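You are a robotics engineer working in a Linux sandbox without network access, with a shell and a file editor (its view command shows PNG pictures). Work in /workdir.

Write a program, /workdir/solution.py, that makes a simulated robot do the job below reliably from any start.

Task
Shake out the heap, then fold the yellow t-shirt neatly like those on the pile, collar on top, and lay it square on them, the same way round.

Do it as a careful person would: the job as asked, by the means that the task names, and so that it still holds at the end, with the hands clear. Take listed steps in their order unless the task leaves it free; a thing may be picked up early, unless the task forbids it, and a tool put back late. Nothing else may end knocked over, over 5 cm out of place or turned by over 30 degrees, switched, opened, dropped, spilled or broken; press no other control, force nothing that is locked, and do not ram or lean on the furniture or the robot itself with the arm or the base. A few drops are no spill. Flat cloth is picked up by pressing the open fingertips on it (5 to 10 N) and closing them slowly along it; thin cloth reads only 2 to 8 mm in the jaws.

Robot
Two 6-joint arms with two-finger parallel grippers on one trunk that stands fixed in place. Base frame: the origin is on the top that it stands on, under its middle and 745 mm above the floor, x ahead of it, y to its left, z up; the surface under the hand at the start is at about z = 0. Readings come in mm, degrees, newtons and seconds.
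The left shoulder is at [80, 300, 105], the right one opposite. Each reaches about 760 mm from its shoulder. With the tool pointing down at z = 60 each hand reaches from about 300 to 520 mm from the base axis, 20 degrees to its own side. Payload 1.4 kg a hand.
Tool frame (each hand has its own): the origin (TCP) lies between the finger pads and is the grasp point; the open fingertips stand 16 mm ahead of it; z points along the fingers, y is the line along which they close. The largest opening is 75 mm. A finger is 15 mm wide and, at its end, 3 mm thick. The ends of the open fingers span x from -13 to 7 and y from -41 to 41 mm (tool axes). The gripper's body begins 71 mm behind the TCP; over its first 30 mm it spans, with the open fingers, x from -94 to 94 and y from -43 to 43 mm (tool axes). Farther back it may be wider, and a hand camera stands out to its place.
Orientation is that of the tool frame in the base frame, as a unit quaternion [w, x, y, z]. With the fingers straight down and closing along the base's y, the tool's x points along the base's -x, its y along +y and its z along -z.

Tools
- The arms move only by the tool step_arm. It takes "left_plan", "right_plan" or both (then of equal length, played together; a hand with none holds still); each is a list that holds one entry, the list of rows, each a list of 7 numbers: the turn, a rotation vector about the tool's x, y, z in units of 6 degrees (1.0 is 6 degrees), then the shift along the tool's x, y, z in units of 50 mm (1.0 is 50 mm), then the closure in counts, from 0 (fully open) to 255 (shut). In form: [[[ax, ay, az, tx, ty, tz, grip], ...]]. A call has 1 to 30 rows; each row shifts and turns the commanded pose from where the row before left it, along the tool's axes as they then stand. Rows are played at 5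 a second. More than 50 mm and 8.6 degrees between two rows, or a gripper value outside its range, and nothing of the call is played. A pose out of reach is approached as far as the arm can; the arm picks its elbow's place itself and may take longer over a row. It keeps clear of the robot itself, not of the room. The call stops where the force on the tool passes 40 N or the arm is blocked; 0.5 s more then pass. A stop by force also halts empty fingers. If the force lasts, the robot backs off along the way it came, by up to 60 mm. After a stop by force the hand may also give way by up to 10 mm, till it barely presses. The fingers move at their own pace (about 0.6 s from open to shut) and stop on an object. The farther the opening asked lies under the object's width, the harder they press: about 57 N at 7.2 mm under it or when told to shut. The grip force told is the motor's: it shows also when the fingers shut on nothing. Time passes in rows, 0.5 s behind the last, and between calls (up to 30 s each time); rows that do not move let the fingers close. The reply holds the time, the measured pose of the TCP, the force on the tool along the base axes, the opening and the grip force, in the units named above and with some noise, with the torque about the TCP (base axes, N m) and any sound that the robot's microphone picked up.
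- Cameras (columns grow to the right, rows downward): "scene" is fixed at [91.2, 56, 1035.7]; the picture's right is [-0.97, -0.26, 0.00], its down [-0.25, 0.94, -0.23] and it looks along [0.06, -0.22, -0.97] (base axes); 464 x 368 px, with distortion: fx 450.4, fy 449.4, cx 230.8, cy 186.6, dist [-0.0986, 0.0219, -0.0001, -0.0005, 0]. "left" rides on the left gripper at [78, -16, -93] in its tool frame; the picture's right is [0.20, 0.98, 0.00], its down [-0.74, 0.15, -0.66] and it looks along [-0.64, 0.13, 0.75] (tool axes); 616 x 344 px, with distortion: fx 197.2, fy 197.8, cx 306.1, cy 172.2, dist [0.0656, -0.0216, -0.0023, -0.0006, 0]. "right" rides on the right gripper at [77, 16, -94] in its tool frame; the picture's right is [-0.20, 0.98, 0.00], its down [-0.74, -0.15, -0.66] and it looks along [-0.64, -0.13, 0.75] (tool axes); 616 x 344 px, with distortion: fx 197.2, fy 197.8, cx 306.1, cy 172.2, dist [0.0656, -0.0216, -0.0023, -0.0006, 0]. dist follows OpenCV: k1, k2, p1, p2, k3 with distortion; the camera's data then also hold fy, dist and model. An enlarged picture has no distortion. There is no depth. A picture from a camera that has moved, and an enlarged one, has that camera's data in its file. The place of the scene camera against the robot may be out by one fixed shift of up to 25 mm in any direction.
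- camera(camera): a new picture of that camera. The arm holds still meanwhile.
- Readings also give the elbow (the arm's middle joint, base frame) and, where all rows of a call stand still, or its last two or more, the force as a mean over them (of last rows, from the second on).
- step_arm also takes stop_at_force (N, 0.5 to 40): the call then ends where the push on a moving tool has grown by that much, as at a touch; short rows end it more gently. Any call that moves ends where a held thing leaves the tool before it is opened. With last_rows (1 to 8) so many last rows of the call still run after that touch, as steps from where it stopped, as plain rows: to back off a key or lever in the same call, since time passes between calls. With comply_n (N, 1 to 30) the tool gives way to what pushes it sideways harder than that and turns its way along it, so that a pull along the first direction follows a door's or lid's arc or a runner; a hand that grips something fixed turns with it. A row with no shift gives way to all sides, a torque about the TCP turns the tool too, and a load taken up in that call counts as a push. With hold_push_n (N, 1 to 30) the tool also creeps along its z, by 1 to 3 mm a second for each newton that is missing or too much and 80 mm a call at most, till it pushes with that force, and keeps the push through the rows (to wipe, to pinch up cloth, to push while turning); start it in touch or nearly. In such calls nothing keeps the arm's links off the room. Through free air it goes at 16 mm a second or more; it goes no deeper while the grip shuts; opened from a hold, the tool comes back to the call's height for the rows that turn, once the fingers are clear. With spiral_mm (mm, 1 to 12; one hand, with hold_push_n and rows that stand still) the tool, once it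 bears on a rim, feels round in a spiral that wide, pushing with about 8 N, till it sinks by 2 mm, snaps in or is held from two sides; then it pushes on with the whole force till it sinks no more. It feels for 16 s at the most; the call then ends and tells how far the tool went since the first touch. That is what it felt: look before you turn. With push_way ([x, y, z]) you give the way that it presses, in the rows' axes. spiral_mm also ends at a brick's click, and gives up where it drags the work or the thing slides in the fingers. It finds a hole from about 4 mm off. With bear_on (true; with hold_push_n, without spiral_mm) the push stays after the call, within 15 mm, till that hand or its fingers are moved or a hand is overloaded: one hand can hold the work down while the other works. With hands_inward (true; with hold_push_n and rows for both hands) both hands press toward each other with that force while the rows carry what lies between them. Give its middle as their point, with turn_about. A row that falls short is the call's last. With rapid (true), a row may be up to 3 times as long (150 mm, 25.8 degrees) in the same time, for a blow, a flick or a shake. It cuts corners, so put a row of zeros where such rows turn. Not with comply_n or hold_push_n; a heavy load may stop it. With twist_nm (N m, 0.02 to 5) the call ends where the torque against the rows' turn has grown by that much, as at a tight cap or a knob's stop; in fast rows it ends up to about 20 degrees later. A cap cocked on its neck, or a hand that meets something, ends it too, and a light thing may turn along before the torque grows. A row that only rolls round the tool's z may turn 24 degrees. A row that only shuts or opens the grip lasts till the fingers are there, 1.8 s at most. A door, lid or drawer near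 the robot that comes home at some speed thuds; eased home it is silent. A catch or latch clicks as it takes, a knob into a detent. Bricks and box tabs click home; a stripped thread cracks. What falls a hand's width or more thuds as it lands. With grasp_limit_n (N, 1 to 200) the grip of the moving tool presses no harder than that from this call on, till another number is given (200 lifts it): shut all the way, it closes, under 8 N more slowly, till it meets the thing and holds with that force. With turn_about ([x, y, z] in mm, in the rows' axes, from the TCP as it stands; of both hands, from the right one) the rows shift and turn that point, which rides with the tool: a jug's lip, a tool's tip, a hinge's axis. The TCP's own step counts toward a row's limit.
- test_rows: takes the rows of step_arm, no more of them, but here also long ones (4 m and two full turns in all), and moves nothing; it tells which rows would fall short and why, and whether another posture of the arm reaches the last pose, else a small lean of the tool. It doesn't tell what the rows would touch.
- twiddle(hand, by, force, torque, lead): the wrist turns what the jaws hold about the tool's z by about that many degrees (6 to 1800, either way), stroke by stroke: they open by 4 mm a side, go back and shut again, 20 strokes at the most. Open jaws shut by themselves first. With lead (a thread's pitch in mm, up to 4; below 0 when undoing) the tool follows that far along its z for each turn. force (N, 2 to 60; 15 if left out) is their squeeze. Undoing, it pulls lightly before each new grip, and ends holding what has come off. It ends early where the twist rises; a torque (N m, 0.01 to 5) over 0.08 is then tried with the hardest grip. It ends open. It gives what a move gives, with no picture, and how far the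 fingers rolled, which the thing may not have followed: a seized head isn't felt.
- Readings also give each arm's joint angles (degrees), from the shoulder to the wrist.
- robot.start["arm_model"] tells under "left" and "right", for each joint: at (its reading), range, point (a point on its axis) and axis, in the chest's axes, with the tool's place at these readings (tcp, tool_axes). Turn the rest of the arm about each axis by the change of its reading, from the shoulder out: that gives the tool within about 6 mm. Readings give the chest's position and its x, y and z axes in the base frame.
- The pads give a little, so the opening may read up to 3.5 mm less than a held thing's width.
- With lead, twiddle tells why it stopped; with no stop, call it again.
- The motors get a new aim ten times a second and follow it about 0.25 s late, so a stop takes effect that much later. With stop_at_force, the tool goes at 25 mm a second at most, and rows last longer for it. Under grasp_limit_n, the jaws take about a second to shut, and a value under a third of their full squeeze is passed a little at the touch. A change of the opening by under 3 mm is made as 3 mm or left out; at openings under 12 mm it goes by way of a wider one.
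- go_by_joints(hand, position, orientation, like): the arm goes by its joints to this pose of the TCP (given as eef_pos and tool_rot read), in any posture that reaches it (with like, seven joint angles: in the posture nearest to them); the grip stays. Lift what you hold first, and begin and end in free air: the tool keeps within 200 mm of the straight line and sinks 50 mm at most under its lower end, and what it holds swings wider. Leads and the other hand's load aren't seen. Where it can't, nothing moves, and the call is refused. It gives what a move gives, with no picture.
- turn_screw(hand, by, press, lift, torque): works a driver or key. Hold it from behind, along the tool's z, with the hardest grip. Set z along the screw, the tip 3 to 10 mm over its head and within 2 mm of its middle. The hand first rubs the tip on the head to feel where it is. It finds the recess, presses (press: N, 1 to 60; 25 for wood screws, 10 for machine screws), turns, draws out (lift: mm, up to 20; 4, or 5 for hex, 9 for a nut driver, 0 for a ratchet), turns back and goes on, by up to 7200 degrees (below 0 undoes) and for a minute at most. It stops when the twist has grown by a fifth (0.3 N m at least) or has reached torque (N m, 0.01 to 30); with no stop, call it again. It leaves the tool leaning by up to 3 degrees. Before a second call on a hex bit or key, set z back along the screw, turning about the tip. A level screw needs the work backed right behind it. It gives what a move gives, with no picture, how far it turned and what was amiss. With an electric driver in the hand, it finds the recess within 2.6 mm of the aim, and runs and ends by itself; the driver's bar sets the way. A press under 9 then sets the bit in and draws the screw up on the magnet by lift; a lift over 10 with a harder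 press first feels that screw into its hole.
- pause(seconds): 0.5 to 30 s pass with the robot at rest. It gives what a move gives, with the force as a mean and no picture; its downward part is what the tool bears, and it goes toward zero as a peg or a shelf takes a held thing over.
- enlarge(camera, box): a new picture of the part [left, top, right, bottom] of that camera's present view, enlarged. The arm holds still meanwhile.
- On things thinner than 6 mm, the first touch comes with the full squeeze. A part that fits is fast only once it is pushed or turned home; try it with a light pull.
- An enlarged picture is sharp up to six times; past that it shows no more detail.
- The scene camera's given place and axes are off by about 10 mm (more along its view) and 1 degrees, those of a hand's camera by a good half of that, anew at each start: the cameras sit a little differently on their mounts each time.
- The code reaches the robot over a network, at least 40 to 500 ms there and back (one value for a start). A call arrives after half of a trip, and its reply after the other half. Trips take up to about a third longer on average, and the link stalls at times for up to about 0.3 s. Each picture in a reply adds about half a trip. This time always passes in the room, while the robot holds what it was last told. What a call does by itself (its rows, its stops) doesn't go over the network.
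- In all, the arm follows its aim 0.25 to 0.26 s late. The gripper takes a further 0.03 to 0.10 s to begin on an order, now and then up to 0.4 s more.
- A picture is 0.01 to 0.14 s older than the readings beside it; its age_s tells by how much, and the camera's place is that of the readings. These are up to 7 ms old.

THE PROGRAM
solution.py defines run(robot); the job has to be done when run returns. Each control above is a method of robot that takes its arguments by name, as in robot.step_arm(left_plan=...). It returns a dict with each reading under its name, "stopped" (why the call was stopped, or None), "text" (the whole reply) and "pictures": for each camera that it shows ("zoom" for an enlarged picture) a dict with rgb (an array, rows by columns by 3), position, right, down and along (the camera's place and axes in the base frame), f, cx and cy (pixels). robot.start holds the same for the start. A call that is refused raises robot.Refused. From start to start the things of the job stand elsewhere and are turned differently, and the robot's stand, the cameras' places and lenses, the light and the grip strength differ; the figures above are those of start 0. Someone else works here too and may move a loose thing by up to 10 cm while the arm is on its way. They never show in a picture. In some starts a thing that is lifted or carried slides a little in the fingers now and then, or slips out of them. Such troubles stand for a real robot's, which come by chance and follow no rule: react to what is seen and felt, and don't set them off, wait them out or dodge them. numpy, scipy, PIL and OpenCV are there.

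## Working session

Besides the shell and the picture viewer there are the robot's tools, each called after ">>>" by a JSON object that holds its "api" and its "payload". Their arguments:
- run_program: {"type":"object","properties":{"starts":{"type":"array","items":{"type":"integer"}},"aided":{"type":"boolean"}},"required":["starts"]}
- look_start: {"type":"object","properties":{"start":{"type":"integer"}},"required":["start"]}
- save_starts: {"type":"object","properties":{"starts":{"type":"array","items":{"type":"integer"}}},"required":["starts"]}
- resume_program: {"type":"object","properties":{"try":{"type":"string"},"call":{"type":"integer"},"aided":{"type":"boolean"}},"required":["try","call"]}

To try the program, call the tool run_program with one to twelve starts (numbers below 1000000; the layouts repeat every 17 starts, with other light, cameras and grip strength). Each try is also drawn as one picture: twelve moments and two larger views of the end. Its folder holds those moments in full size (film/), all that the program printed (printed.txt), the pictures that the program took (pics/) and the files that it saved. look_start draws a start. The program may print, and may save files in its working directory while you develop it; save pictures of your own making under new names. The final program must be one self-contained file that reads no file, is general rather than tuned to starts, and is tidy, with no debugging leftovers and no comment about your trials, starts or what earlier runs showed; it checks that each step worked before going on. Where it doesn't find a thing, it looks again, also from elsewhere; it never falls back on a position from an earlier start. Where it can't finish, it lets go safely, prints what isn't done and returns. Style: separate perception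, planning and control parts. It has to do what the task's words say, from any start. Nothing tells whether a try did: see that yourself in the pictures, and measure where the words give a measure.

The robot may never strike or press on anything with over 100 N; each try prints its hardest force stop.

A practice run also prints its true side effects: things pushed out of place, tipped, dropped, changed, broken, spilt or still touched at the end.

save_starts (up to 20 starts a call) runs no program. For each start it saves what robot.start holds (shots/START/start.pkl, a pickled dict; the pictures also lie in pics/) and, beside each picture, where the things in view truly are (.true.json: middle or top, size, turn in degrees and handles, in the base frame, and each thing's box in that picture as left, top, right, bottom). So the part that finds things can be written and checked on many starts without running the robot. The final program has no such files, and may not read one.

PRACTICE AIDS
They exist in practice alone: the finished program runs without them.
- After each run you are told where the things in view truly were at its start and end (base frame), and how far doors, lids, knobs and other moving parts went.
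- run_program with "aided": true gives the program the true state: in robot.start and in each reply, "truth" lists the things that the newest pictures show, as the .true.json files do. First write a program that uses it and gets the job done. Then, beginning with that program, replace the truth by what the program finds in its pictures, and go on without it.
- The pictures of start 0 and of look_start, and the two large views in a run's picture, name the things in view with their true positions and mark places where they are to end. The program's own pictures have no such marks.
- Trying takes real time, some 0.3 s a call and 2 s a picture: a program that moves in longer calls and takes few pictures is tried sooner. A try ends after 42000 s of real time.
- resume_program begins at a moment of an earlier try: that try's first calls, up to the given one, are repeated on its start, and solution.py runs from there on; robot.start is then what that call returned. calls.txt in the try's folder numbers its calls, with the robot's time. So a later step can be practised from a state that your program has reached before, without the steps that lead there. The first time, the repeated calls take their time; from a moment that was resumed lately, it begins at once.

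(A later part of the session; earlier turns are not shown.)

View /workdir/tmp/a.png

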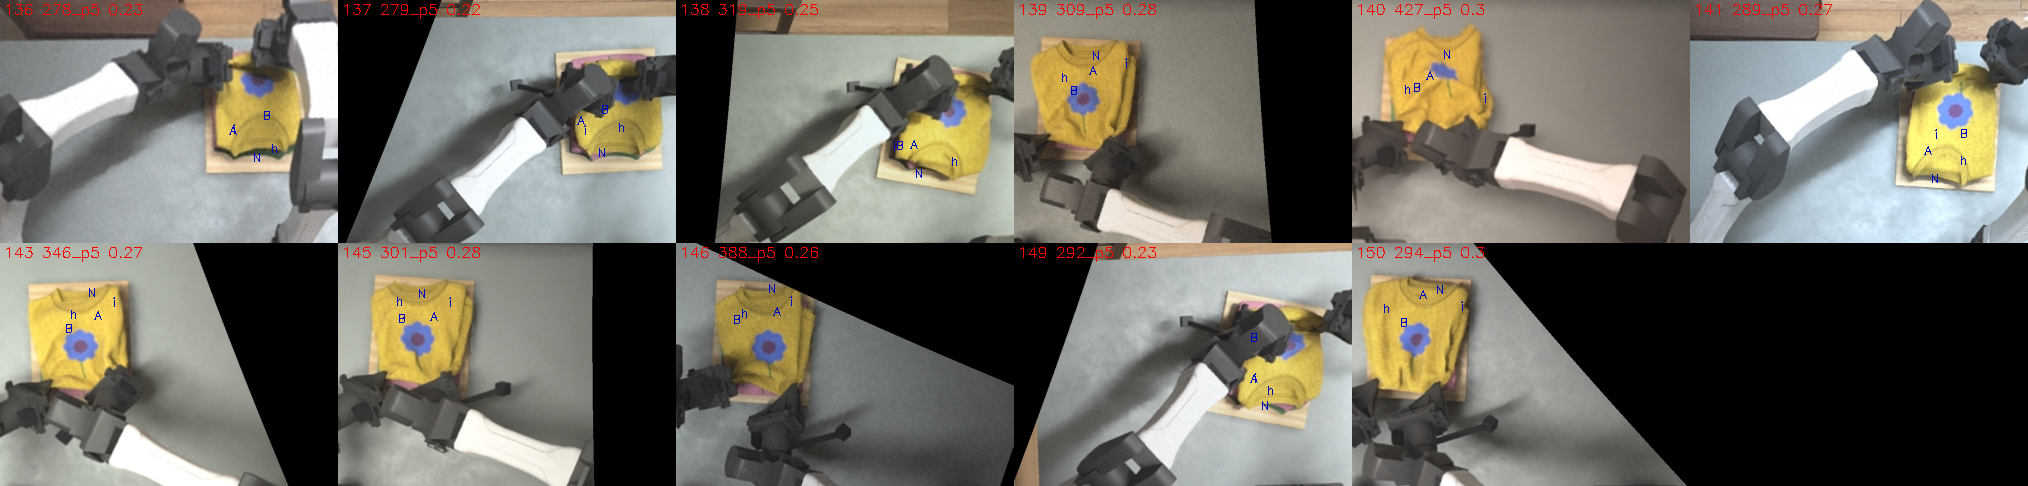

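```bash
cd /workdir; ls; wc -l src/*.py; cat solution.py
```

```text
pics
runs
shots
solution.py
src
start0
tmp
    65 src/a_head.py
   175 src/b_sight.py
   340 src/c_reach.py
    41 src/ctl0.py
   157 src/d_calib.py
    89 src/dev.py
   121 src/e_arms.py
   191 src/f_station.py
   132 src/g_shirt.py
   224 src/h_moves.py
   556 src/i_plans.py
   267 src/j_job.py
    30 src/kin.py
    15 src/resume.py
    38 src/x_ops.py
  2441 total
import sys; sys.path.insert(0,'/workdir/src')
import j_job
from dev import *
def run(robot):
    j_job.V.update(hangs=7)
    guarded(j_job.run)(robot)
```

```bash
cd /workdir; cat src/j_job.py
```

```text
from h_moves import *
# =============================================================================
# The job
# =============================================================================

PACKET_TOP = PILE_TOP + 28.0
FLAT_FIT, FOLDED_FIT, EDGE_TOLERANCE = 0.62, 0.45, 25.0


class Job:
    def __init__(self, robot):
        self.station = Station(robot)
        self.handler = Handler(self.station)
        self.arms, self.cell = self.station.arms, self.station.cell
        self.cloth = self.shape = self.frame = self.fit = None
        self.pile_hand = self.pile_place = self.home = self.pile = None
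        self.top, self.surveys = (pink, PILE_TOP), [9, 7]

    def prepare(self):
        self.pile_hand, glimpsed = self.station.spot_pile()
        self.cell.open_side = SIDE[self.pile_hand]
        area, centre = patch_in(self.station.view_from_above(self.pile_hand, glimpsed), *self.top)
        self.pile_place = centre if area else glimpsed
        self.station.robot.note('pile at', glimpsed, area, centre)  # DEV
        self.station.calibrate(self.pile_place)
        self.home = self.pile = self.find_pile(self.pile_place)

    def locate(self, shape, guess, shift=80, turn=25):
        """Looks at the shirt, which should have this shape, and tells how well it has."""
        self.cloth, self.shape = self.station.look(15.0 if shape is FOLDED else 4.0), shape
        self.frame, self.fit = match(self.cloth, shape, guess, shift, turn)
        self.station.robot.show(None, self.cloth.rgb, [], [self.cloth.outline, self.frame.place(shape)])  # DEV
        self.station.robot.note('located', self.station.robot.name, self.frame.origin, round(self.frame.heading, 1), round(self.fit, 2), self.cloth.area)  # DEV
        return self.fit

    def stage(self, number, name):  # DEV
        self.station.robot.stage, self.station.robot.name, self.station.robot.probing = number, name, bool(number)  # DEV
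# DEV
    @staticmethod
    def check(fine, trouble):
        if not fine:
            raise Untidy(trouble)

    def insist(self, step, *arguments):
        """Takes a step; where the fingers miss the cloth, looks again and repeats it."""
        for _ in range(3):
            try:
                return step(*arguments)
            except Missed as trouble:
                self.station.robot.note('Missed', trouble)  # DEV
                if self.frame:
                    self.locate(self.shape, self.frame, 110, 15)
        return step(*arguments)

    def hang_by_tips(self, skirt, askew):
        self.cloth, self.frame = self.station.look(), None
        self.station.robot.show('heap', self.cloth.rgb, [grip.point for grip in tip_grips(self.cloth, skirt, askew)[0].values()])  # DEV
        self.handler.shake_out(tip_grips(self.cloth, skirt, askew), self.cloth, BY_CUFFS)
        return self.locate(pattern(end=295), Frame([480, 45 * self.cell.open_side], 180))

    def hang_by_hem(self):
        self.handler.shake_out([hem_grips(self.cloth, self.frame, slack) for slack in ((9, -27), (54, -63))], self.cloth, BY_HEM)
        return self.locate(pattern(), Frame([155, 0], BY_HEM.slant * self.cell.open_side))

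    def hang_by_flank(self):
        side, hands = self.cell.open_side, (self.pile_hand, OTHER[self.pile_hand])
        self.handler.shake_out([dict(zip(hands, flank_grips(self.cloth, self.frame, side)))], self.cloth, BY_FLANK)
        self.locate(SKIRT, Frame([340, 120 * side], -90 * side))

    def survey(self):
        if self.surveys:
            self.station.survey(self.cloth, self.frame, self.surveys.pop(0))
            self.locate(self.shape, self.frame, 30, 5)

    def spread_out(self):
        """Shakes the shirt out by its tips until its hem shows, and then by the hem until all of it lies flat.

        The hands cannot turn the folded shirt right round, so the way that the pile faces decides which face has to be up now.
        """
        askew, face_up = False, abs(self.pile.heading) < 90
        flips = V.get('flips', 0)  # DEV
        for _ in range(10):
            if _ >= V.get('hangs', 10): break  # DEV
            skirt = self.frame and find_skirt(self.cloth, self.frame)
            try:
                if skirt:
                    self.shape, self.frame = SKIRT, skirt
                    self.survey()
                    self.stage('1', 'hem')  # DEV
                    with contextlib.suppress(NoWay, Missed):
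                        if self.insist(self.hang_by_hem) > FLAT_FIT and abs(self.frame.heading) < 12:
                            if flips: flips -= 1; self.stage('', 'flank'); self.insist(self.hang_by_flank); continue  # DEV
                            if (self.cloth.flower is not None) == face_up:
                                return self.survey()
                            self.stage('', 'flank')  # DEV
                            self.insist(self.hang_by_flank)
                        continue
                self.stage('', 'cuff')  # DEV
                self.insist(self.hang_by_tips, skirt, askew)
                askew = True
            except Slipped:
                self.station.robot.note('Slipped')  # DEV
                self.frame, askew = None, False
        raise Setback("the shirt does not come to lie flat")

    def hang_by_side(self, folded):
        """Lays the shirt out face down, hanging from the line of its first fold, or from that fold if it is there."""
        side, hands = self.cell.open_side, (self.pile_hand, OTHER[self.pile_hand])
        if folded:
            self.handler.shake_out([fold_edge_grips(self.cloth, self.frame, -side, slack) for slack in (18, 36)], self.cloth, BY_FOLD)
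        else:
            self.handler.shake_out([dict(zip(hands, fold_line_grips(self.cloth, self.frame, side, inset)))
                                    for inset in (15, 24, 35, 50)], self.cloth, BY_FOLD_LINE)
        return self.locate(without_corner(pattern([-side]), side), Frame([312, 212 * side], -90 * side))

    def turn_over(self):
        self.stage('2', 'sidehang')  # DEV
        for number in range(4):
            self.check(self.insist(self.hang_by_side, number > 0) > FOLDED_FIT, "the shirt did not land flat when it was turned over")
            self.stage(f'2{"abcd"[number]}', 'rehang')  # DEV
            if number < V.get('rehang', 0): continue  # DEV
            if has_corner(self.cloth, self.frame, self.cell.open_side) and 288 < self.frame.origin[0] < 332:
                return

    def fold_side(self, side, folded):
        """Folds in what sticks out on one side, with both hands at once if they can."""
        moves = side_fold(self.cloth, self.frame, side)
        if not moves:
            return
        try:
            self.handler.carry([moves], self.cloth, 40.0, 10.0)
        except NoWay:
            self.station.robot.note('one by one')  # DEV
            for move in moves:
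                self.handler.carry([[move]], self.cloth, 40.0, 10.0)
        self.locate(pattern(folded), self.frame, 20, 5)

    def fold_sides(self):
        """Folds both sides over the back; a shirt that lies face up is turned over with the first of them."""
        side = self.cell.open_side
        if self.cloth.flower is None:
            self.stage('2', 'side')  # DEV
            self.insist(self.fold_side, side, [side])
            side = -side
        else:
            self.turn_over()
        self.stage('3', 'side')  # DEV
        self.insist(self.fold_side, side, (1, -1))
        self.stage('', 'tuck')  # DEV
        for side in (-side, side):
            with contextlib.suppress(NoWay, Missed):
                self.insist(self.fold_side, side, (1, -1))
        self.check(self.fit > FOLDED_FIT, "the sides are not folded in straight")

    def fold_across(self):
        self.handler.carry(cross_folds(self.cloth, self.frame), self.cloth)
        self.check(self.locate(FOLDED, self.frame, 40, 10) > FOLDED_FIT, "the hem did not come to lie on the shoulders")

    def see_top(self, place):
        colour, z = self.top
        return self.station.look_at_pile(self.pile_hand, place, colour, z - 6)

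    def find_pile(self, place):
        """The frame of the pile that stands near a place."""
        for _ in range(3):
            top = self.see_top(place)
            if np.linalg.norm(top.centre - place) < 30:
                break
            place = top.centre
        pile, fit = folded_frame(top, self.pile)
        self.station.robot.show('pile', top.rgb, [top.flower], [top.outline, pile.place(PILED)])  # DEV
        self.station.robot.note('pile', pile.place(FOLDED_MIDDLE), round(pile.heading, 1), round(fit, 2), top.area, pile.local(top.flower), self.station.robot.things())  # DEV
        return pile

    def way_onto(self, pile):
        """Moves by which the hands can lay the shirt on a pile that stands there, or None."""
        self.cell.pile = pile
        options = (stacking(self.cloth, self.frame, pile, span) for span in FOLD_SPANS)
        return next((moves for moves in options if any(carries(self.cell, self.arms.now, moves, 45.0))), None)

    def fetch_pile(self):
        """Slides the pile to where both hands reach it."""
        self.home = self.pile = self.find_pile(self.pile_place)
        for goal in itertools.islice(filter(self.way_onto, pile_places(self.cloth, self.pile)), 3):
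            self.station.robot.note('goal', goal.place(FOLDED_MIDDLE), goal.heading)  # DEV
            self.cell.pile = None
            path, self.pile = dragging(self.cell, self.pile_hand, self.pile, goal), goal
            self.pile = self.find_pile(self.handler.drag(self.pile_hand, path))
            if self.way_onto(self.pile):
                return
        raise NoWay("there is no place where both hands reach the pile")

    def lay_on(self):
        self.check(self.fit > FOLDED_FIT, "the folded shirt has come apart")
        moves = self.way_onto(self.pile)
        if not moves:
            raise NoWay("the hands cannot take the shirt to the pile")
        self.handler.carry([moves], self.cloth)
        self.top = (yellow, PACKET_TOP)

    def inspect(self):
        """Whether the shirt lies face up and square on the pile."""
        top = self.see_top(self.pile.place(FOLDED_MIDDLE))
        self.station.robot.show('top', top.rgb, [], [top.outline, self.pile.place(PILED)])  # DEV
        self.station.robot.note('margins', margins(top, self.pile), top.flower is not None and self.pile.local(top.flower), self.station.robot.things())  # DEV
        self.station.robot.close_ups(self)  # DEV
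        return top.flower is not None and abs(margins(top, self.pile)).max() < EDGE_TOLERANCE

    def return_pile(self):
        """Pushes the board back to its place stroke by stroke, and looks after each where the top shirt has got to."""
        self.cell.pile, home = None, self.home.place(FOLDED_MIDDLE)
        outline = self.pile.local(self.see_top(self.pile.place(FOLDED_MIDDLE)).outline[::8])
        for _ in range(9):
            if np.linalg.norm(self.pile.place(FOLDED_MIDDLE) - home) < 22:
                break
            points, headings, guess = push_stroke(self.pile, waypoint(self.pile, self.home))
            self.handler.push(*pushing(self.cell, (self.pile_hand, OTHER[self.pile_hand]), points, headings), direction(headings[-1]))
            self.pile = guess
            top = self.see_top(guess.place(FOLDED_MIDDLE))
            seen, fit = match(top, outline, Frame(top.centre, guess.heading, outline.mean(0)), 20, 30)
            if fit > FLAT_FIT or np.linalg.norm(top.centre - guess.place(outline.mean(0))) > 90:
                self.pile = seen
            self.station.robot.show('back', top.rgb, [], [top.outline, self.pile.place(outline)])  # DEV
            self.station.robot.note('back', guess.place(FOLDED_MIDDLE), round(guess.heading), '->', self.pile.place(FOLDED_MIDDLE), round(self.pile.heading), round(fit, 2), self.station.robot.things())  # DEV
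        self.station.robot.close_ups(self, 'home')  # DEV
        if np.linalg.norm(self.pile.place(FOLDED_MIDDLE) - home) > 40 or abs(wrap(self.pile.heading - self.home.heading)) > 25:
            raise Setback("the pile is not quite back in its place")

    def shake_and_fold(self):
        self.spread_out()
        self.fold_sides()
        self.stage('4', 'half')  # DEV
        self.insist(self.fold_across)

    def do(self):
        self.prepare()
        try:
            self.shake_and_fold()
        except Setback as trouble:
            print(f"Starting over: {trouble}.")
            self.station.robot.note('Setback', trouble)  # DEV
            if V.get('once'): raise  # DEV
            self.handler.put_down()
            self.frame = None
            self.shake_and_fold()
        self.fetch_pile()
        self.stage('5', 'half')  # DEV
        self.insist(self.lay_on)
        self.check(self.inspect(), "the shirt does not lie square on the pile")

    def tidy_up(self):
        self.handler.put_down()
        if V.get('stay'): return  # DEV
        if self.pile is not self.home:
            self.return_pile()


def run(robot):
    job, troubles = Job(robot), []
    robot.job(job)  # DEV
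    for part in (job.do, job.tidy_up, job.station.withdraw):
        try:
            part()
        except (Setback, robot.Refused) as trouble:
            robot.trace()  # DEV
            troubles.append(str(trouble))
    print(f"Not done: {'; '.join(troubles)}." if troubles else "The shirt lies folded on the pile.")
```

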